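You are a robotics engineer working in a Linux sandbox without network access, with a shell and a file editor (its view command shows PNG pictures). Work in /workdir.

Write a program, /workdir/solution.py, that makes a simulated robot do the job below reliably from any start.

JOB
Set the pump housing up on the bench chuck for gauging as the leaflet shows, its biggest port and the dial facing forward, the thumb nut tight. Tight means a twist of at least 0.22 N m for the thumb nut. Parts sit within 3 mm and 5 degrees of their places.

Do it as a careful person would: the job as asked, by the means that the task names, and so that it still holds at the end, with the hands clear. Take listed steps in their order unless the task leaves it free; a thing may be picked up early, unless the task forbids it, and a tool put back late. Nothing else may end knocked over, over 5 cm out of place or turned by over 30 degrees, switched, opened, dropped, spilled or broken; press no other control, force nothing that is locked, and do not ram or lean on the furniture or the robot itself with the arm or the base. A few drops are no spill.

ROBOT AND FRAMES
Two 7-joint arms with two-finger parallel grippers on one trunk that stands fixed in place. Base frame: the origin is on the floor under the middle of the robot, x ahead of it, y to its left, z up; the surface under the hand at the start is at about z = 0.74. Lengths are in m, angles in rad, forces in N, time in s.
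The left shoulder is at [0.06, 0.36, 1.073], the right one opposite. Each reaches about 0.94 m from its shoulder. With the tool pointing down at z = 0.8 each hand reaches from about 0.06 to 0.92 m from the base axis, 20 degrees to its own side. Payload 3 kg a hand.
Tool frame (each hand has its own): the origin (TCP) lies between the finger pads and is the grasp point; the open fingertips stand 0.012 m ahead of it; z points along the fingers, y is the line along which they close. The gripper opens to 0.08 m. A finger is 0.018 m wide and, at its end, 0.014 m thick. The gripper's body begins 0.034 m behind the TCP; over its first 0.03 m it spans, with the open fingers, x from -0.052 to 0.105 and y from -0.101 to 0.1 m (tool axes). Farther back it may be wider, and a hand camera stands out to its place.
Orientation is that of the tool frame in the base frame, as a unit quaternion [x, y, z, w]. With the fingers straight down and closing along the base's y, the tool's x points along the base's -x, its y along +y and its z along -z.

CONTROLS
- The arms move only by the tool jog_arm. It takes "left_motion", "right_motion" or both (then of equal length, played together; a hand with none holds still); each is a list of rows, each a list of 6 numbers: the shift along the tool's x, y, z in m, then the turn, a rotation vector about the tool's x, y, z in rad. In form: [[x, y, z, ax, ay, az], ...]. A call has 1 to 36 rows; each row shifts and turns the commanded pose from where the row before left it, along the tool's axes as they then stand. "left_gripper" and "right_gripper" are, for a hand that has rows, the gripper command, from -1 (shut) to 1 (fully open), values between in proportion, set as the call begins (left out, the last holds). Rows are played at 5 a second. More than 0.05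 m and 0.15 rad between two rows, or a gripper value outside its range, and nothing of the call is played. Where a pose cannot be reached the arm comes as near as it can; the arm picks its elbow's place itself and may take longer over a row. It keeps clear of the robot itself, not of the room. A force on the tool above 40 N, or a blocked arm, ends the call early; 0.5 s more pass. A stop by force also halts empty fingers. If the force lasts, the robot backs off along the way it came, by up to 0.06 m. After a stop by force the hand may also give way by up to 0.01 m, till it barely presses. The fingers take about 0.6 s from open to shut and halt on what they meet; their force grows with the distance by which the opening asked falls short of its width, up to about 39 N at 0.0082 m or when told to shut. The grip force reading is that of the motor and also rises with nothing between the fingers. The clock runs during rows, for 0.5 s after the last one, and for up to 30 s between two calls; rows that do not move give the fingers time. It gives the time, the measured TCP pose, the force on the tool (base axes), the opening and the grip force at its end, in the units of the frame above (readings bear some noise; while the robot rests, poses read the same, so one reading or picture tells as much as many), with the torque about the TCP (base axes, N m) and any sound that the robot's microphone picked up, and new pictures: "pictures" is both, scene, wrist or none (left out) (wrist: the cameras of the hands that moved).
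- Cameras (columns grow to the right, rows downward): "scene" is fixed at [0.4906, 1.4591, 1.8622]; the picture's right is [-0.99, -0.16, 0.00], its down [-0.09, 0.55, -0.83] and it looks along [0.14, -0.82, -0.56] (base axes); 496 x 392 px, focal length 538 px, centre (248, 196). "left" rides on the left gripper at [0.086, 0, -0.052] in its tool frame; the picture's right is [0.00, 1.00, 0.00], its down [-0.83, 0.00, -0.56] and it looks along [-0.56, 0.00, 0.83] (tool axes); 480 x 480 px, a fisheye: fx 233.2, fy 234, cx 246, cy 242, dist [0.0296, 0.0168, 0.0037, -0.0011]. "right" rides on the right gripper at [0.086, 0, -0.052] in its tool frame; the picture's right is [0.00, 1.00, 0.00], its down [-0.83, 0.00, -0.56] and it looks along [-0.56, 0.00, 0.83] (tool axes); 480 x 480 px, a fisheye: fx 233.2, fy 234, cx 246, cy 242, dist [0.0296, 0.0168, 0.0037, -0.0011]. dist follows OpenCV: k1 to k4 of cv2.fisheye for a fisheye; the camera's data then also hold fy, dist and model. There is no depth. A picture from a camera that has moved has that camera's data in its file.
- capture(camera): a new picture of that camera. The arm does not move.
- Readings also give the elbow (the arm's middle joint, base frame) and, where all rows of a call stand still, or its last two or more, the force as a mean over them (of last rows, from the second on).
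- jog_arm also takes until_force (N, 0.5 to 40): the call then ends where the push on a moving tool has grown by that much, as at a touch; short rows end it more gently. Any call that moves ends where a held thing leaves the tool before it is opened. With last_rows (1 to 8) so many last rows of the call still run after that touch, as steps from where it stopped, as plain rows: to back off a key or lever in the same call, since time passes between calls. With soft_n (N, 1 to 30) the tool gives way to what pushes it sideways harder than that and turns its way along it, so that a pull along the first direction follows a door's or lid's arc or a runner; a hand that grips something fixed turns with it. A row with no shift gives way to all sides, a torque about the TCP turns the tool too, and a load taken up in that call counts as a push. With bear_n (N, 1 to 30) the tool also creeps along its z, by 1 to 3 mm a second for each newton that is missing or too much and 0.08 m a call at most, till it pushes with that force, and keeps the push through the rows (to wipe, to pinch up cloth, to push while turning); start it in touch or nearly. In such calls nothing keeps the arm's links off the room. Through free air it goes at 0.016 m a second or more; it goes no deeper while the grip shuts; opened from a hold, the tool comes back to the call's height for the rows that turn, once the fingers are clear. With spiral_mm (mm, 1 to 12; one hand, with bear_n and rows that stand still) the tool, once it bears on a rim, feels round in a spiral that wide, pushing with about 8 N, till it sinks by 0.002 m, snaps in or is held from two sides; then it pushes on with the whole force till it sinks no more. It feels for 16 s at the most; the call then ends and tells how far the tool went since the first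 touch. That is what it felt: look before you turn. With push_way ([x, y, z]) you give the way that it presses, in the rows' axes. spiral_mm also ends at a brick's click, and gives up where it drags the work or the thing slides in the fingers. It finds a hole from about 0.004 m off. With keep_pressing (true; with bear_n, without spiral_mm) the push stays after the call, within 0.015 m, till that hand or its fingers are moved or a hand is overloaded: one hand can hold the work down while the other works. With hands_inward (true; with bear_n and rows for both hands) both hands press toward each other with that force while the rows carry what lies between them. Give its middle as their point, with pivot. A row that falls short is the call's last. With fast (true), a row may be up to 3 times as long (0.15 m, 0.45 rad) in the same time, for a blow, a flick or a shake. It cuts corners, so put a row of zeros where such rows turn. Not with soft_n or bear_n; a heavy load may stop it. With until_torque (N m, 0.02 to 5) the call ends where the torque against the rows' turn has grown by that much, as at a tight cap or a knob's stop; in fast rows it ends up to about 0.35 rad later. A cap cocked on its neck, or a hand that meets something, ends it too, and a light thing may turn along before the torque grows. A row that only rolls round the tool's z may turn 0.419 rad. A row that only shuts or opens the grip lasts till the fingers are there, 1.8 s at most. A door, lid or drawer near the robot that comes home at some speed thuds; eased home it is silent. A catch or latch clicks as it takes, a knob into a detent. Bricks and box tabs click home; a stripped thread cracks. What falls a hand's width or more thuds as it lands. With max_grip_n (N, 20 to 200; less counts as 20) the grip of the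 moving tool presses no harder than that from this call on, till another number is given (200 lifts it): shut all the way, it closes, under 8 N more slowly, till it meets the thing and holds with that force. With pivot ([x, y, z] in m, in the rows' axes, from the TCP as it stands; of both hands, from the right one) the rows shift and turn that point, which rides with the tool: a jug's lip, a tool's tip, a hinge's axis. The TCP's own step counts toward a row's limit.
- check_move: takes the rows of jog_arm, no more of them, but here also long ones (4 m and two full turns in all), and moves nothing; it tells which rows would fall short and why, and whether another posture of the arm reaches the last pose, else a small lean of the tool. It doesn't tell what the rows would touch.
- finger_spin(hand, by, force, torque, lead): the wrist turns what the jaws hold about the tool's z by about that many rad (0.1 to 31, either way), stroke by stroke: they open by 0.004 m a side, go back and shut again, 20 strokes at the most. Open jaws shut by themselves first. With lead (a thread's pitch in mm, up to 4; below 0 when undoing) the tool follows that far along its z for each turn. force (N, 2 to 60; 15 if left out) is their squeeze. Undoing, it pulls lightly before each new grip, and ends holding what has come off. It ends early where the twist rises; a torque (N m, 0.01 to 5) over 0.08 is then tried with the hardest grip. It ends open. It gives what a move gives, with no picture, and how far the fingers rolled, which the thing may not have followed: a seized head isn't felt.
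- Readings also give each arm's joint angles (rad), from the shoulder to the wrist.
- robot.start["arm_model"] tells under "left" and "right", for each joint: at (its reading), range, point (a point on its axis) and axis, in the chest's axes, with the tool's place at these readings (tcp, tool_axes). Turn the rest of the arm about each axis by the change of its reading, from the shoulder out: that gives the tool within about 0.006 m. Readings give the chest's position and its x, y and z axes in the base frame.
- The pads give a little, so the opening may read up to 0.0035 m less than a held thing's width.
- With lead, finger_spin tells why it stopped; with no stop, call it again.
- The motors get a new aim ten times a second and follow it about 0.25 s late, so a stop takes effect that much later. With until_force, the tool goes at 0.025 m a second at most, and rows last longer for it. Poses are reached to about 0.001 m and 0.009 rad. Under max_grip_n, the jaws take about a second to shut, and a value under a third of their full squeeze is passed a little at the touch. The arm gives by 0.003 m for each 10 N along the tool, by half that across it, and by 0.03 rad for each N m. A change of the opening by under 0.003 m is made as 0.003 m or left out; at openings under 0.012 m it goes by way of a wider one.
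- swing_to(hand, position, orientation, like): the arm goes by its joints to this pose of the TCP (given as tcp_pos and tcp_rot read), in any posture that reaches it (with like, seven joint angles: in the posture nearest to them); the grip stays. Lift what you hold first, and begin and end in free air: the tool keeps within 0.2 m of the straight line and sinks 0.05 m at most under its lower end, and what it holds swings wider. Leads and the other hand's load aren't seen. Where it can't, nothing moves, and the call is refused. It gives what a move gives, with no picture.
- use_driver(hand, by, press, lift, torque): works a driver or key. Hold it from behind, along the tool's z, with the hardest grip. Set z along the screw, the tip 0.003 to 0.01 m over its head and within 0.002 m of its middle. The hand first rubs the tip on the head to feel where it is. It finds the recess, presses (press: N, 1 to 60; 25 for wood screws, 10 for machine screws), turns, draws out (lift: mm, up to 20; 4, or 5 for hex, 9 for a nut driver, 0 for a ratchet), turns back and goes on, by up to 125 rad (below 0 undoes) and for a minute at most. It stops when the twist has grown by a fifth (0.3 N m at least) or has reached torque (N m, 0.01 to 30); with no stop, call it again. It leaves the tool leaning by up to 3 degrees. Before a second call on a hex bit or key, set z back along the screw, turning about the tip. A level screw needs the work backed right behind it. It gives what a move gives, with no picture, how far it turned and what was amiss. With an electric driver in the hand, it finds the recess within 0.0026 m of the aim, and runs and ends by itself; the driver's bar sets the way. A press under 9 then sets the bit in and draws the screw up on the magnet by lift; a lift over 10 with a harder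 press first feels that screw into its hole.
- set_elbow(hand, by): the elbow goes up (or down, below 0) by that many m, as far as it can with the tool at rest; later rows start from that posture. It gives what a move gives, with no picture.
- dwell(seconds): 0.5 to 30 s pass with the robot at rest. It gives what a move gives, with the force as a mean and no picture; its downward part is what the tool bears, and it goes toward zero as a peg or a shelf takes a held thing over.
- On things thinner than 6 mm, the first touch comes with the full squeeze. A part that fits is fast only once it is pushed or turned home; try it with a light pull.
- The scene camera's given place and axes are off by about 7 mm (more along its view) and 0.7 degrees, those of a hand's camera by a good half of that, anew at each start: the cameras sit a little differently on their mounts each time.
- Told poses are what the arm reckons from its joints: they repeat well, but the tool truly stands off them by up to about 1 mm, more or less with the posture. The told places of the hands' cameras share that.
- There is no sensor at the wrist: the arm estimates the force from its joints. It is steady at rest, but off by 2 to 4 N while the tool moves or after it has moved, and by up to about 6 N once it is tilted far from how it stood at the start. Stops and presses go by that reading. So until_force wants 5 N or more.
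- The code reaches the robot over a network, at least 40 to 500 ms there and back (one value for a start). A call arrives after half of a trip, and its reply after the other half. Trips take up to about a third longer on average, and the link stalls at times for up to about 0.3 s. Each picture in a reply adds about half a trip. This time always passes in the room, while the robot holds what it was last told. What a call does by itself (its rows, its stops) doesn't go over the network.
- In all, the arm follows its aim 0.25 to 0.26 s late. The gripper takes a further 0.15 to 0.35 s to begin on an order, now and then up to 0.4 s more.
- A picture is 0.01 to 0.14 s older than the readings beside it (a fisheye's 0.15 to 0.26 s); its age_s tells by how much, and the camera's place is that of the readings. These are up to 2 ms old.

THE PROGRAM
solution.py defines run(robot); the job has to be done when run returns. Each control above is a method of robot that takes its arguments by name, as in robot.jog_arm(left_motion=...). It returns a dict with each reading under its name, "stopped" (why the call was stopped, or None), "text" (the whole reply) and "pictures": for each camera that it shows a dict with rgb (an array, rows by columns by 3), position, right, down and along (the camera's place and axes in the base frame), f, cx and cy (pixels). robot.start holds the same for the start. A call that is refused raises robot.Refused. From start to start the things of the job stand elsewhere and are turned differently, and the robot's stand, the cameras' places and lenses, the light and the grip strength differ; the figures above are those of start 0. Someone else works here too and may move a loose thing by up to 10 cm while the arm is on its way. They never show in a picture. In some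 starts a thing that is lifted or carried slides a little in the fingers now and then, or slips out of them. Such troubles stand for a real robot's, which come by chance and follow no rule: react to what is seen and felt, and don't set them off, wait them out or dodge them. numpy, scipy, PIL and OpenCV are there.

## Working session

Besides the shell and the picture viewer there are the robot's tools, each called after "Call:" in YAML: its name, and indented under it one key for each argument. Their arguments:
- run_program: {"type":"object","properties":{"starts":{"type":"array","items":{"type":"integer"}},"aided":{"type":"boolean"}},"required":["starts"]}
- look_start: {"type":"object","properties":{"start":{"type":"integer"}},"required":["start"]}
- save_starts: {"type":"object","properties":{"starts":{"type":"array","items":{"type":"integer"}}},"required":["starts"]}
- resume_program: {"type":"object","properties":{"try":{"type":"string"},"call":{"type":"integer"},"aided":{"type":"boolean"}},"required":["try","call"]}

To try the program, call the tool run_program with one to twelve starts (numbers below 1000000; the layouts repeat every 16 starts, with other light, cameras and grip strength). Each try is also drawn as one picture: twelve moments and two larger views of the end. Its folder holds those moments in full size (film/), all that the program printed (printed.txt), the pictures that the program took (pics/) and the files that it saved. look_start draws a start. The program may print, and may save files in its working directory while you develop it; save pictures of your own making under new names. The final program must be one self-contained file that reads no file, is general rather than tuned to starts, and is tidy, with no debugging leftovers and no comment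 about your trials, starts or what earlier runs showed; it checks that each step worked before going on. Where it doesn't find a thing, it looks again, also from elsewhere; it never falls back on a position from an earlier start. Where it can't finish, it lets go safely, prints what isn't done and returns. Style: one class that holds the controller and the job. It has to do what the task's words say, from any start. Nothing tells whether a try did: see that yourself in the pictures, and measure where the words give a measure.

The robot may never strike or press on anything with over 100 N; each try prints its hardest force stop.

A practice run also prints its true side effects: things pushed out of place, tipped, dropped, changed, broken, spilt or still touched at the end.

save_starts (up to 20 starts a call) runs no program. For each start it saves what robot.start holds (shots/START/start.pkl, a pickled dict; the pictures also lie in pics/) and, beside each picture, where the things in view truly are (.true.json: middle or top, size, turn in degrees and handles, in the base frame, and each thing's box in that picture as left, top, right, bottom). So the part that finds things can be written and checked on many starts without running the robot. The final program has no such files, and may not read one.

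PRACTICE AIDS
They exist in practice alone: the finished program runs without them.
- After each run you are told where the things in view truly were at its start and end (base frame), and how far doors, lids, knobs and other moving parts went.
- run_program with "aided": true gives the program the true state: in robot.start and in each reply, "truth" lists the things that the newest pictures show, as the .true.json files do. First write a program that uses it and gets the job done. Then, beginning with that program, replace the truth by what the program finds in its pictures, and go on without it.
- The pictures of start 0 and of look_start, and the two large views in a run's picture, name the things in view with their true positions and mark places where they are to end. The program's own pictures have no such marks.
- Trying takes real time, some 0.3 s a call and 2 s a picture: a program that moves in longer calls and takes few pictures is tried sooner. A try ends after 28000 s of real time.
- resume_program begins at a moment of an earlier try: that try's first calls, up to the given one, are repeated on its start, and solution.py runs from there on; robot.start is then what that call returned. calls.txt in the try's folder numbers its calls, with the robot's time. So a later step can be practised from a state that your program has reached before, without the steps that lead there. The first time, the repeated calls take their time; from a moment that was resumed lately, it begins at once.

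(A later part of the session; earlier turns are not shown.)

```bash
cd /workdir; cat src/d_grasps.py
```

```text
# ---------------------------------------------------------------- ways to hold and to lay the parts

ALL_ROUND = range(-180, 180, 5)
# For each way that a part can lie, the direction in its own frame that then points up.
UPS = dict(jaw=[Z, X, Y, -Y, (0.3, 0, -0.95)], disc=[Z, X, (0.9, 0, -0.43)], arm=[Z, Y, X],
           nut=[Z, X, (0.9, 0, 0.43), -Z], dial=[Z, -X, X, (0, 0.96, 0.29), (0, -0.96, 0.29)],
           rest=[Z], leaflet=[Z], chuck=[Z],
           housing=[Z, -Z, *(unit(polar(1, angle, rise)) for angle, rise in (
               (-144, 0.13), (-49, 0.06), (130, 0.04), (111, 0.42), (40, -0.04), (9, 0.48), (-95, 0), (-34, 0.39),
               (0, 0), (171, 0), (75, 0.14)))])
ROUND = ('disc', 'nut')


def lying(kind, up, height, turns):
    """The poses, one for each turn, of a part that lies over the origin with this side up."""
    shape = SHAPES[kind]
    rotation = axes_along(up, Y if abs(up[1]) < 0.5 else X).T
    offset = -(rotation @ shape.centre) * (1, 1, 0) - Z * (shape.skin @ rotation[2]).min()
    if up[2] == 1:
        offset = Z * (REST_TOP + DIAL_OVER_SEAT) * MM * (kind == 'dial')
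    return [level(0, 0, height, degrees) @ frame(offset, rotation) for degrees in turns]


def uprightness(pose):
    """1 for a part that stands upright, 0 for one on its side and -1 for one upside down."""
    return round(pose[2, 2])


def tips_home(kind, up):
    """Whether a part that is let go somewhat tilted still comes to lie with this side up."""
    return kind in ROUND or (kind == 'jaw' and up[0] == 0)


def settled(kind, pose, height):
    """The pose into which a part tips when it is let go on the bench."""
    pose, up = max(product(lookalikes(kind, pose), UPS[kind]), key=lambda pair: pair[0][2, :3] @ unit(pair[1]))
    rotation = turn(swing(pose[:3, :3] @ unit(up), Z)) @ pose[:3, :3]
    place = transform(pose, SHAPES[kind].centre) - rotation @ SHAPES[kind].centre
    return frame((*place[:2], lying(kind, up, height, [0])[0][2, 3]), rotation)


def lookalikes(kind, pose):
    """The poses that differ from this one only by the turn of a round part about its axis."""
    return [pose @ level(0, 0, 0, degrees) for degrees in range(0, 360, 15 if kind in ROUND else 360)]


def pinches(point, closing, width, leans, backs=(0,), toward=-Z, cost=0.0, room=7):
    """Tool poses, in a part's frame, that close across a point along an axis. The fingers lean
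    about that axis, stand back from the point and open by room to each side; all in mm."""
    grasps = []
    for lean in leans:
        along = turn(closing * lean * DEGREE) @ toward
        for back in backs:
            for side in (1, -1):
                pose = frame((np.array(point) - back * along) * MM, axes_along(along, side * closing))
                grasps.append(SimpleNamespace(pose=pose, width=width, opening=min(80, round(width + 2 * room)),
                                              cost=cost + 0.03 * (back - backs[0]), hull=transform(pose, HAND_HULL)))
    return grasps


def fitting_grasps():
    """The grasps with which parts are put on their seats."""
    grasps = {kind: [] for kind in ('jaw', 'housing', 'disc', 'arm', 'nut', 'dial')}
    for x, cost in ((5, 0), (-6, 0.4), (15, 0.4)):
        for room, extra in ((7, 0), (3.5, 0.3)):
            grasps['jaw'] += pinches((x, 0, 11), Y, 20.6, range(-60, 61, 10), (3.5, 6.5), cost=cost + extra, room=room)
    for angle, cost in ((45, 0), (55, 0.05), (-35, 0), (-45, 0.05), (-10, 0.1), (125, 0.2)):
        grasps['housing'] += pinches(polar(42, angle, 78), polar(1, angle, 0), 11.5, range(-20, 21, 10),
                                     cost=cost, room=5.5)
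    grasps['disc'] += pinches(Z * 60, Y, 23.1, range(-40, 41, 10))
    grasps['nut'] += pinches(Z * 21, Y, 33, (0,))
    for x, cost in ((35, 0), (50, 0.2), (22, 0.2), (70, 0.5), (90, 0.8)):
        grasps['arm'] += pinches((x, 0, 11), Y, 25.8, range(-30, 31, 10), (3.5, 6.5), cost=cost)
    for tilt in (0, -15, 15, -30, 30):
        roll = turn(X * tilt * DEGREE)
        grasps['dial'] += pinches((0, 0, 0), roll @ Y, 56, range(-80, 81, 10), (0, 4, 8), roll @ -Z, abs(tilt) / 60)
    grasps['dial'] += pinches((0, 0, 0), X, 23, range(-70, 71, 10), (3,), cost=0.8)
    return grasps


def turning_grasps():
    """Further grasps, with which parts are only turned over or moved to a free place."""
    grasps = {kind: [] for kind in GRASPS}
    for x in (-8, 6, 18):
        grasps['jaw'] += pinches((x, 0, 8), Y, 20.6, ALL_ROUND[::2], (6, 10), room=4)
        grasps['jaw'] += pinches((min(x, 8), 0, 8), Z, JAW_TOP, ALL_ROUND[::2], (4, 9), toward=X, room=4)
        for askew in (turn(X * degrees * DEGREE) for degrees in (-10, 10)):
            grasps['jaw'] += pinches((x, 0, 8), askew @ Y, 22, range(-30, 31, 10), (10,), askew @ -Z, 0.5, 4)
    grasps['jaw'] += pinches((6.9, 0, 8), X, 49.8, ALL_ROUND, (5, 8, 11), cost=0.3, room=5)
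    for angle in range(0, 360, 10):
        grasps['housing'] += pinches(polar(42, angle, 80), polar(1, angle, 0), 11.5, range(-50, 51, 10), room=5.5)
    for angle in FEET:
        grasps['housing'] += pinches(polar(50, angle, 10), polar(1, angle + 90, 0), 25.3, range(-70, 71, 10), (0, 3), Z)
    for z in (58, 40):
        grasps['disc'] += pinches(Z * z, Y, 23.1, range(-130, 131, 10), (0, 5))
    for z in (20.5, 15):
        grasps['nut'] += pinches(Z * z, Y, 33, ALL_ROUND, (1, 4, 7), room=5)
    grasps['nut'] += pinches(Z * 14, Z, 28.1, range(-45, 46, 5), (1, 4), -X, 0.3, 5)
    for degrees in (-24, -12, 0, 12, 24):
        askew = turn(X * degrees * DEGREE)
        grasps['nut'] += pinches(Z * 20.5, askew @ Y, 33, ALL_ROUND[::2], (7,) if degrees else (11,), askew @ -Z, 2, 4)
    askew = turn(Y * -25 * DEGREE)
    grasps['nut'] += pinches(Z * 14, askew @ Z, 32, range(-60, 61, 10), (1, 5, 9), askew @ -X, 2, 6)
    for angle, toward in product(range(0, 180, 15), (X, -X)):
        across = turn(X * angle * DEGREE) @ Y
        grasps['dial'] += pinches((0, 0, 0), across, 55, range(-45, 46, 15), (5, 10), toward, room=5)
    grasps['dial'] += pinches((0, 0, 0), X, 23, ALL_ROUND[::2], (3, 10), cost=0.3)
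    for x in (0, 48, 96):
        grasps['arm'] += pinches((x, 0, 7), Y, 25.8, ALL_ROUND[::2], (3, 7.5, 10))
        grasps['arm'] += pinches((x, 0, 7), Z, ARM_TOP, ALL_ROUND[::2], (3, 6), toward=X)
    return grasps


def workable(grasps):
    """Only the grasps in which the open hand comes on without touching the part."""
    def clear(shape, grasp):
        fingers = transform(grasp.pose, finger_shape(grasp.opening).skin)
        return (distance_to(GRIPPER, transform(inverse(grasp.pose), shape.skin)).min() > 3 * MM
                and all(distance_to(shape, fingers - back * MM * grasp.pose[:3, 2]).min() > MM for back in (0, 12)))

    return {kind: [grasp for grasp in options if clear(SHAPES[kind], grasp)] for kind, options in grasps.items()}


GRASPS = workable(fitting_grasps())
ALL_GRASPS = {kind: GRASPS[kind] + more for kind, more in workable(turning_grasps()).items()}
```

```bash
cd /workdir; sed -n 1,500p src/e_job.py
```

```text
# ---------------------------------------------------------------- the robot and its job

HANDS = ('left', 'right')
NAMES = dict(chuck='chuck', leaflet='leaflet', rest='gauge rest', jaw='top jaw', housing='pump housing',
             disc='setting disc', arm='gauge arm', nut='thumb nut', dial='dial gauge')
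ORDER = ('jaw', 'jaw', 'jaw', 'housing', 'disc', 'arm', 'nut', 'dial')
CARRIER = dict(jaw='chuck', housing='chuck', disc='housing', arm='chuck', nut='chuck', dial='arm')
# How far, in mm, each part travels from first meeting its seat till it is home.
ENTRY = dict(jaw=10, housing=12, disc=54, arm=29, nut=15, dial=45)
# Expected errors, in mm and degrees: of a thing that stands flat, lies anyhow or is well known,
# and, in the tool's axes, of one that is held as it was gripped or has slid.
FLAT = (10, 10, 1, 0.3, 0.3, 10)
FREE = (6, 6, 6, 8, 8, 8)
KNOWN = (1.5, 1.5, 1.5, 0.5, 0.5, 0.5)
GRIPPED = (0.3, 0.5, 3, 1, 4, 1)
SLID = (4, 1, 4, 3, 8, 3)
# Likenesses: under the first a thing has gone, under the second it is not made out, over the third it is there.
GONE, ABSENT, PRESENT = 0.1, 0.3, 0.45
NUT_TORQUES = (0.35, 0.35, 0.35, 0.35, 0.3, 0.27)
BENCH_HEIGHT = 0.74
OVER_PARTS = 0.145
STAND_OFF = 0.045
ROOMY, NARROW = 0.015, 0.004
TIPPING = 22 * DEGREE
STILL = [0.0] * 6


def require(condition, trouble):
    if not condition:
        raise RuntimeError(trouble)


class GaugingSetUp:
    """Drives the two arms, one at a time, through the steps of the leaflet."""

    def __init__(self, robot):
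        self.robot = robot
        self.state = robot.start
        self.shoulder, self.roll_range = {}, {}
        for hand in HANDS:
            model = robot.start['arm_model'][hand]
            self.shoulder[hand] = np.add(robot.start['chest position'], model['point'][0])
            sense = np.sign(np.dot(model['axis'][6], model['tool_axes'][2]))
            self.roll_range[hand] = np.sort(sense * np.array(model['range'][6]))
        self.mount = dict.fromkeys(HANDS, MOUNT)
        self.bench_tone = {}
        self.datum = {}
        self.bench = BENCH_HEIGHT
        self.things = [SimpleNamespace(kind=kind, name=NAMES[kind], shape=SHAPES[kind], pose=None, found=False,
                                       fallen=False, seated=False)
                       for kind in ('chuck', 'leaflet', 'housing', 'disc', 'arm', 'dial', 'rest',
                                    'jaw', 'jaw', 'jaw', 'nut')]
        self.outline = None
        self.views = []
        self.shunned = []
        self.slack = 0.0
        self.hand = 'left'
        self.load = None
        self.hold = None
        self.nut_tight = False

    # ------------------------------------------------------------ the scene as known

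    def every(self, kind):
        return [thing for thing in self.things if thing.kind == kind]

    def the(self, kind):
        return self.every(kind)[0]

    def covers(self, *but):
        return [(thing.shape, thing.pose) for thing in self.things
                if thing.found and not any(thing is other for other in but)]

    def inland(self, places):
        """How far places lie inside the edge of the bench."""
        return -(places[..., :2] @ self.outline[:, :2].T + self.outline[:, 2]).max(-1)

    def room(self, points, obstacles):
        """How far the points are from the bench and from the obstacles."""
        least = points[:, 2].min() - self.bench
        for shape, pose in obstacles:
            local = transform(inverse(pose), points)
            near = local[np.linalg.norm(local - shape.centre, axis=1) < shape.radius + 0.04]
            if len(near):
                least = min(least, distance_to(shape, near).min())
        return least

    def seats(self, kind):
        """The poses at which a part of this kind may end."""
        chuck = self.the('chuck').pose
        if kind == 'jaw':
            seats = [chuck @ level(*polar(JAW_SEAT, slot, CHUCK_TOP) * MM, slot + 180) for slot in SLOTS]
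            return [seat for seat in seats
                    if not any(jaw.seated and gap(jaw.pose, seat)[0] < 0.01 for jaw in self.every('jaw'))]
        if kind == 'housing':
            return [chuck @ level(0, 0, (CHUCK_TOP + JAW_TOP) * MM)]
        if kind == 'disc':
            return lookalikes(kind, self.the('housing').pose @ level(0, 0, HOUSING_FLOOR * MM))
        if kind == 'arm':
            return [chuck @ level(0, POST_Y * MM, POST_SHOULDER * MM, 90)]
        if kind == 'nut':
            return lookalikes(kind, chuck @ level(0, POST_Y * MM, (POST_SHOULDER + ARM_TOP) * MM))
        hole = transform(self.the('arm').pose, np.array([ARM_REACH, 0, ARM_TOP + DIAL_OVER_SEAT]) * MM)
        return [frame(hole, chuck[:3, :3])]

    def misfit(self, thing, seats):
        """The nearest seat, the part's offset from it in mm, and its angle to it in degrees."""
        seat = min(seats, key=lambda seat: np.dot(gap(seat, thing.pose), (1, 0.01)))
        tilt = np.linalg.norm(swing(seat[:3, 2], thing.pose[:3, 2]))
        angle = tilt if thing.kind in ROUND else gap(seat, thing.pose)[1]
        return seat, (thing.pose - seat)[:3, 3] / MM, angle / DEGREE

    def next_kind(self):
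        return next((kind for kind in ORDER if not all(thing.seated for thing in self.every(kind))), None)

    def judge(self, thing):
        """Notes whether a part whose turn has come sits on its seat."""
        if thing.kind == self.next_kind():
            seat, offset, angle = self.misfit(thing, self.seats(thing.kind))
            thing.seated = (np.linalg.norm(offset) < 3.5 and angle < (2.5 if thing.kind in ('housing', 'dial') else 6)
                            and (thing.kind != 'nut' or self.nut_tight))
            log('  judge', thing.kind, thing.seated, off(thing.pose, seat), versus(self, thing.kind, thing.pose))  # DEV
            if thing.seated:
                thing.pose = seat

    def on_thread(self, thing):
        if thing.kind != 'nut':
            return False
        _, offset, angle = self.misfit(thing, self.seats('nut'))
        return np.linalg.norm(offset[:2]) < 3 and abs(offset[2]) < NUT_THREAD + 2 and angle < 6

    def lies_flat(self, thing):
        tipping = (settled(thing.kind, thing.pose, self.bench) - thing.pose)[2]
        return np.linalg.norm(tipping[:3]) < 0.03 and abs(tipping[3]) < 0.003

    def plausible(self, thing, pose):
        """Whether a part could be at a pose: over the bench, not inside anything and not seen through."""
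        chuck = self.the('chuck')
        skin = transform(pose, thing.shape.skin)
        core = (skin + skin.mean(0)) / 2
        inside = sum((distance_to(shape, transform(inverse(other), core)) < 0).mean()
                     for shape, other in self.covers(thing))
        return (self.inland(skin.mean(0)) > -0.03 and inside < 0.3
                and self.room(skin, [(chuck.shape, chuck.pose)]) > -0.008
                and not any(shows_through(view, thing.shape, pose, chuck, self.covers(thing, chuck))
                            for view in self.views[-3:]))

    def lose(self, thing, fallen):
        log('  LOST', thing.kind, 'fallen', fallen)  # DEV
        thing.found = False
        thing.fallen = thing.fallen or fallen
        self.views = [] if fallen else self.views[-1:]

    # ------------------------------------------------------------ what the arms can reach

    def posture(self, hand, tool, elbow=Z):
        """How the arm stands for a tool pose, its elbow pointing that way, and how much reach and roll it has left."""
        upper, lower, along = 0.3266, 0.3928, tool[:3, 2]
        flange = tool[:3, 3] - 0.207 * along
        forearm = unit(flange - self.shoulder[hand])
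        for _ in range(3):
            outward = unit(forearm - along * (forearm @ along))
            wrist = flange - 0.088 * outward
            span = np.linalg.norm(wrist - self.shoulder[hand])
            toward = (wrist - self.shoulder[hand]) / span
            bend = 0.21 + np.arccos(min(1, (span ** 2 + lower ** 2 - upper ** 2) / (2 * span * lower)))
            forearm = toward * np.cos(bend) + unit(toward * (toward @ elbow) - elbow) * np.sin(bend)
        low, high = self.roll_range[hand]
        middle = (low + high) / 2
        roll = (np.arctan2(outward @ tool[:3, 1], -outward @ tool[:3, 0]) - middle + np.pi) % (2 * np.pi) - np.pi
        return SimpleNamespace(wrist=wrist, forearm=forearm, toward=toward, roll=roll + middle,
                               spare_reach=upper + lower - span, spare_roll=(high - low) / 2 - abs(roll),
                               bend=np.arccos(np.clip(forearm @ along, -1, 1)),
                               upturn=unit(np.cross(forearm, along)) @ unit(np.cross(forearm, Z)))

    def strain(self, hand, tool):
        """What a pose costs for being near the arm's limits, or like one that went wrong."""
        posture = self.posture(hand, tool)
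        if posture.spare_reach < 0.008 or posture.spare_roll < 0.04 or posture.bend < 0.15:
            return np.inf
        failures = sum(hand == other and np.max(np.divide(gap(tool, pose), (0.08, 0.3))) < 1
                       for other, pose in self.shunned)
        return (max(0, 0.03 - posture.spare_reach) * 30 + max(0, 0.3 - posture.spare_roll) * 2
                + max(0, 0.5 - posture.bend) * 2 + max(0, posture.upturn + 0.2) * 2 + 0.5 * failures)

    def hand_room(self, hand, tool, obstacles):
        posture = self.posture(hand, tool)
        forearm = posture.wrist - np.outer(np.arange(5) * 0.04, posture.forearm)
        arm_room = min((distance_to(shape, transform(inverse(pose), forearm)).min() for shape, pose in obstacles),
                       default=1)
        return min(self.room(transform(tool, HAND_POINTS), obstacles), arm_room - 0.075)

    def forearm_clear(self, tool):
        """Whether the side on which the forearm bulges stays clear at a nearby pose, as the elbow now stands."""
        posture = self.posture(self.hand, tool, self.state[self.hand + '_elbow'] - self.shoulder[self.hand])
        bulge = posture.wrist + 0.07 * unit(np.cross(posture.forearm, tool[:3, 2]))
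        return all(np.linalg.norm(transform(pose, shape.skin) - bulge, axis=1).min() > 0.075
                   for shape, pose in self.covers())

    def finger_room(self, tool, opening, obstacles):
        return self.room(transform(tool, finger_shape(round(opening)).skin), obstacles)

    def leeway(self, tool):
        """How far the hand, with what it holds, is from everything else at a pose."""
        obstacles = self.covers(self.load)
        least = min(self.hand_room(self.hand, tool, obstacles), self.finger_room(tool, self.opening(), obstacles))
        if self.load:
            least = min(least, self.room(transform(tool @ self.hold.grip, self.load.shape.skin), obstacles))
        return least

    def drawn_in(self, tool):
        """The pose, moved toward the shoulder if the arm would fall short of it."""
        posture = self.posture(self.hand, tool)
        return shifted(tool, -1.1 * max(0, 0.008 - posture.spare_reach) * unit(posture.toward * (1, 1, 0)))

    def stride(self, start, end, step):
        """Poses from start to end that roll the way round which the wrist allows."""
        tilt = swing(start[:3, 2], end[:3, 2])
        roll = turn_vector((turn(tilt) @ start[:3, :3]).T @ end[:3, :3])[2]
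        if abs(roll) > 0.35:
            allowed = self.posture(self.hand, end).roll - self.posture(self.hand, start).roll
            roll += 2 * np.pi * round((allowed - roll) / (2 * np.pi))
        shift = end[:3, 3] - start[:3, 3]
        angle = np.hypot(np.linalg.norm(tilt), roll)
        count = int(max(np.linalg.norm(shift) / step, angle / min(0.13, 5 * step))) + 1
        return [frame(start[:3, 3] + share * shift, turn(share * tilt) @ start[:3, :3] @ turn(share * roll * Z))
                for share in np.arange(1, count + 1) / count]

    def route(self, goal):
        """A clear way to a pose, or None. A load is carried low and raised only where it has to be."""
        start, low = self.tool(), []
        rise = (goal - start)[2, 3]
        if self.load and rise > 0.04:
            along_bench = map(self.drawn_in, self.stride(start, shifted(goal, Z * -rise), 0.025))
            low = list(takewhile(lambda pose: self.leeway(pose) > 0.018, along_bench))
        for clearance, headroom in ((ROOMY, 0.05), (ROOMY, 0.35), (NARROW - self.slack, 0.35)):
            for count in range(len(low), -1, -1):
                onward = self.crossing([start, *low][count], goal, clearance, headroom)
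                if onward:
                    return low[:count] + onward
        return None

    def crossing(self, start, goal, clearance, headroom):
        """The lowest clear way up, over and down, or None. An empty hand crosses above all loose parts."""
        ends = [(self.leeway(end), end) for end in (start, goal)]
        low, top = sorted((start[2, 3], goal[2, 3]))
        floor = 0 if self.load or np.linalg.norm((goal - start)[:2, 3]) < 0.03 else self.bench + OVER_PARTS

        def margin(pose):
            return min(clearance, *(room - 0.001 + 0.2 * np.linalg.norm((pose - end)[:2, 3]) + 0.02 * gap(pose, end)[1]
                                    for room, end in ends))

        heights = list(max(top, floor) + np.arange(0, headroom, 0.02))
        for height in [None] * int(low > floor - 0.005) + heights:
            corners = [start, goal]
            if height is not None:
                corners[1:1] = [self.drawn_in(shifted(pose, Z * (height - pose[2, 3]))) for pose in corners]
            poses = []
            for before, after in zip(corners, corners[1:]):
                step = 0.015 if after is goal and height is not None else 0.025
                leg = [self.drawn_in(pose) for pose in self.stride(before, after, step)]
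                poses += leg + leg[-1:]
            if all(self.leeway(pose) >= margin(pose) for pose in poses):
                return poses
        return None

    # ------------------------------------------------------------ moving

    def tool(self, hand=None):
        hand = hand or self.hand
        return frame(self.state[hand + '_tcp_pos'], Rotation.from_quat(self.state[hand + '_tcp_rot']).as_matrix())

    def opening(self, hand=None):
        return self.state[(hand or self.hand) + '_width'] / MM

    def note(self, reply):
        """Takes in a reply, and with it where a held part is or that it is gone."""
        self.state = reply
        if reply['stopped'] and 'as much as was asked' not in reply['stopped']: log('   stopped:', reply['stopped'][:100])  # DEV
        thing = self.load
        if thing:
            thing.pose = self.tool() @ self.hold.grip
            if self.opening() < 0.5 * self.hold.width or reply[self.hand + '_grip_force'] < 3:
                self.load = None
                self.lose(thing, fallen=True)
                self.state = self.robot.dwell(seconds=2)
                raise RuntimeError(f'the {thing.name} slipped out of the fingers')

    def jog(self, rows, opening=None, **options):
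        """Plays rows; tells whether nothing stopped the arm."""
        if opening is not None:
            options[self.hand + '_gripper'] = float(np.clip(opening / 40 - 1, -1, 1))
        for first in range(0, len(rows), 36):
            self.note(self.robot.jog_arm(**{self.hand + '_motion': rows[first:first + 36]}, **options))
            if self.state['stopped']:
                break
        return not self.state['stopped']

    def follow(self, poses, **options):
        steps = [inverse(before) @ after for before, after in zip([self.tool()] + poses, poses)]
        return self.jog([[*map(float, step[:3, 3]), *map(float, turn_vector(step))] for step in steps], **options)

    def glide(self, goal, **options):
        """Moves slowly and straight to a pose."""
        return self.follow(self.stride(self.tool(), goal, 0.012), **options)

    def set_opening(self, opening):
        if abs(opening - self.opening()) > 2:
            self.jog([STILL] * 4, opening)

    def travel(self, goal):
        """Goes to a pose by a clear way; tells whether the hand got there."""
        poses = self.route(goal)
        if poses is not None and self.follow(poses):
            distance, angle = gap(self.tool(), goal)
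            if distance < 0.006 and angle < 0.04:
                return True
        log('   travel failed', poses is not None, show(goal, True), show(self.tool(), True), self.state[self.hand + '_joint angles'])  # DEV
        self.shunned.append((self.hand, goal))
        return False

    def wound_up(self):
        """Whether the shoulder or the forearm has drifted into a twisted posture."""
        angles = self.state[self.hand + '_joint angles']
        return max(abs(angles[0]), abs(angles[2])) > 0.9 or abs(angles[4]) > 2.3

    def park(self):
        """Takes the hand out of the other's way, and the arm back to an easy posture."""
        side = np.sign(self.shoulder[self.hand][1])
        home = frame((0.48, side * 0.4, self.bench + 0.36), axes_along(-Z, Y))
        if (gap(self.tool(), home)[0] > 0.01 and not self.travel(home)) or self.wound_up():
            self.glide(shifted(self.tool(), Z * max(0, home[2, 3] - self.tool()[2, 3])), until_force=15)
            self.note(self.robot.swing_to(hand=self.hand, position=home[:3, 3].tolist(), orientation=[0, 1, 0, 0],
                                          like=list(self.robot.start[self.hand + '_joint angles'])))
            log('   SWUNG', self.hand, self.state[self.hand + '_joint angles'])  # DEV

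    def use(self, hand):
        if hand != self.hand or self.wound_up():
            self.park()
            self.hand = hand
        self.the('chuck').pose = self.datum.get(hand, self.the('chuck').pose)

    def hand_for(self, place):
        """The hand on whose side of the chuck a place lies; near the middle, the one at work."""
        across = place[1] - self.the('chuck').pose[1, 3]
        return self.hand if abs(across) < 0.1 else HANDS[int(across < 0)]

    # ------------------------------------------------------------ looking

    def view_of(self, hand, picture):
        return make_view(picture, self.tool(hand), self.opening(hand), self.mount[hand], self.bench_tone.get(hand))

    def look(self):
        view = self.view_of(self.hand, self.robot.capture(camera=self.hand)['pictures'][self.hand])
        self.views = self.views[-15:] + [view]
        note_view(self, self.hand, view)  # DEV
        return view

    def look_at(self, target, distance, heading, lean):
        """A picture of a place, or None. The camera stands in the direction heading from the fingers,
        counted from the robot round the hand's own side; the tool leans to look more steeply."""
        self.use(self.hand)
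        side = np.sign(self.shoulder[self.hand][1])
        rotation = turn(Z * -side * heading * DEGREE) @ axes_along(-Z, Y) @ turn(Y * lean * DEGREE)
        camera = rotation @ self.mount[self.hand][:3]
        self.set_opening(80)
        for extra in np.arange(0, 0.2, 0.02):
            tool = frame(target - camera[:, 2] * (distance + extra) - camera[:, 3], rotation)
            tool = shifted(self.drawn_in(self.drawn_in(shifted(tool, X * 0.02))), X * -0.02)
            if (tool[2, 3] > self.bench + OVER_PARTS and self.strain(self.hand, tool) < np.inf
                    and self.leeway(tool) > 0.02):
                return self.look() if self.travel(tool) else None
        return None

    def weigh(self, thing, pose, spread):
        """Fits a pose to the latest pictures that show it best and scores it by the two likeliest.
        A pose flat on the bench is preferred to a tilted one that is hardly likelier."""
        shape, covers = thing.shape, self.covers(thing)
        views = sorted(self.views[::-1], key=lambda view: -exposure(view, shape, pose, covers))[:3]

        def lead(guess, spread):
            pose = fit(views, shape, guess, spread, covers, ROUGH + FINE)
            scores = [likeness(view, shape, fit([view], shape, pose, KNOWN, covers), covers) for view in views]
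            second, best = sorted([0, 0] + scores)[-2:]
            return SimpleNamespace(pose=pose, best=best, score=np.sqrt(best * second))

        found = lead(pose, spread)
        if thing.kind == 'dial' and abs(found.pose[2, 0]) > 0.9:
            found = lead(turned_to_stem(views, found.pose, covers), spread)
        flat = settled(thing.kind, found.pose, self.bench)
        if spread == FREE and abs(flat - found.pose)[2, 3] < 0.012:
            on_bench = lead(flat, FLAT)
            if on_bench.best + on_bench.score > found.best + found.score - 0.08:
                return on_bench
        return found

    def suggest(self, thing, view, around, within):
        """Scored poses of a thing in a picture: standing on the bench or, after a fall, lying
        anyhow on the bench or on the chuck."""
        chuck = self.the('chuck').pose
        decks = [(0, around, within)]
        if thing.fallen and np.linalg.norm((around - chuck[:3, 3])[:2]) < within + 0.1:
            top = CHUCK_TOP + (JAW_TOP + HOUSING_TOP) * self.the('housing').seated
            decks += [(PLATE_TOP, transform(chuck, Y * -0.02), 0.13), (top, chuck[:3, 3], 0.06)]
        found = []
        for height, centre, reach in decks:
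            stances = []
            for up in UPS[thing.kind][:None if thing.fallen else 1]:
                turns = [0] if thing.kind in ROUND and abs(up[2]) == 1 else range(0, 360, 6)
                stances += lying(thing.kind, up, self.bench + height * MM, turns)
            found += search(view, thing.shape, stances, centre, reach, self.covers(thing),
                            FREE if thing.fallen else FLAT)
        return found + self.hunches(thing, view)

    def hunches(self, thing, view):
        """Scored poses of a fallen part that has only dropped straight down, or onto its seat."""
        if not thing.fallen or thing.pose is None:
            return []
        guesses = [shifted(thing.pose, Z * -drop * MM) for drop in range(0, 100, 10)]
        if thing.kind == self.next_kind():
            seat = self.misfit(thing, self.seats(thing.kind))[0]
            guesses += [shifted(seat, Z * rise * MM) for rise in range(0, ENTRY[thing.kind] + 1, 8)]
        covers = self.covers(thing)
        poses = [fit([view], thing.shape, guess, FREE, covers, ROUGH + FINE) for guess in guesses]
        return [(likeness(view, thing.shape, pose, covers), pose) for pose in poses]

    def best_lead(self, thing, suggestions):
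        """The suggested pose that the latest pictures together bear out best, or None."""
        leads = [self.weigh(thing, pose, FREE if thing.fallen else FLAT)
                 for _, pose in distinct(thing.shape, suggestions, 5)]
        if thing.kind in GRASPS:
            leads = [lead for lead in leads if self.plausible(thing, lead.pose)]
        log('   leads', thing.kind, ' '.join('%.2f/%.2f' % (lead.score, lead.best) for lead in leads))  # DEV
        return max(leads, key=lambda lead: lead.score + 0.5 * lead.best, default=None)

    def accept(self, thing, lead):
        if lead and lead.score > PRESENT:
            thing.pose, thing.found = lead.pose, True
            log('  found', thing.kind, round(lead.score, 2), show(lead.pose), versus(self, thing.kind, lead.pose))  # DEV
            self.judge(thing)
        return thing.found

    def review(self, view, but=None):
        """Follows the loose things near the hand, and notes those that are no longer there."""
        for thing in self.things[1:]:
            if thing.found and not thing.seated and thing is not but and thing is not self.load:
                covers = self.covers(thing)
                near = np.linalg.norm((thing.pose - view.tool)[:2, 3]) < 0.2 + thing.shape.radius
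                if near and exposure(view, thing.shape, thing.pose, covers) > 0.6:
                    pose = fit([view], thing.shape, thing.pose, FLAT if self.lies_flat(thing) else KNOWN,
                               covers, ROUGH + FINE)
                    score = likeness(view, thing.shape, pose, covers)
                    note_fit(view, thing, score)  # DEV
                    if max(score, likeness(view, thing.shape, thing.pose, covers)) < GONE:
                        self.lose(thing, fallen=False)
                    elif score > PRESENT and gap(pose, thing.pose)[0] > 0.004:
                        thing.pose = pose

    def locate(self, thing):
        """Looks from place to place till two pictures agree on where a thing is."""
        chuck = self.the('chuck').pose[:3, 3]
        last = None if thing.pose is None else transform(thing.pose, thing.shape.centre)
        tour = [(chuck + (x, y, 0), heading) for x, y, heading in (
            (-0.12, 0, 0), (-0.04, 0.22, -70), (-0.04, 0.4, 70), (-0.04, -0.22, -70), (-0.04, -0.4, 70),
            (0.1, 0, 160), (-0.1, 0.55, 0), (-0.1, -0.55, 0))]
        if last is not None:
            tour = [(last, 70), (last, -80)] + sorted(tour, key=lambda stop: np.linalg.norm(stop[0] - last))
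        for thing.fallen in sorted({thing.fallen, True}) if thing.kind in GRASPS else [False]:
            for place, heading in tour if thing.kind in GRASPS else tour[:2]:
                self.use(self.hand_for(place))
                view = self.look_at(place, 0.3, heading, 20)
                if view is None:
                    continue
                self.review(view)
                lead = self.best_lead(thing, self.suggest(thing, view, place, 0.35))
                if lead and lead.best > ABSENT:
                    centre = transform(lead.pose, thing.shape.centre)
                    self.use(self.hand_for(centre))
                    for turned in (-90, 30) if thing.fallen or lead.score < PRESENT else ():
                        view = self.look_at(centre, 0.16 + thing.shape.radius, (heading + turned + 130) % 260 - 130, 5)
                        near = self.suggest(thing, view, centre, 0.05) if view else []
                        lead = self.best_lead(thing, near + [(1, lead.pose)]) or lead
                        if lead.best < PRESENT or lead.score > PRESENT + 0.15:
                            break
                if self.accept(thing, lead):
                    return True
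        return False

    def locate_missing(self):
        for thing in self.things:
            if not thing.found and (thing.kind in GRASPS or thing.pose is not None) and not self.locate(thing):
                thing.pose = None

    # ------------------------------------------------------------ getting to know the bench

    def learn_bench_tone(self):
        area = np.stack(np.meshgrid(np.linspace(0.55, 0.9, 40), np.linspace(-0.45, 0.45, 60), self.bench), -1)
        for hand in HANDS:
            view = self.view_of(hand, self.robot.start['pictures'][hand])
            pixels = project(view, transform(inverse(view.camera), area.reshape(-1, 3)))
```

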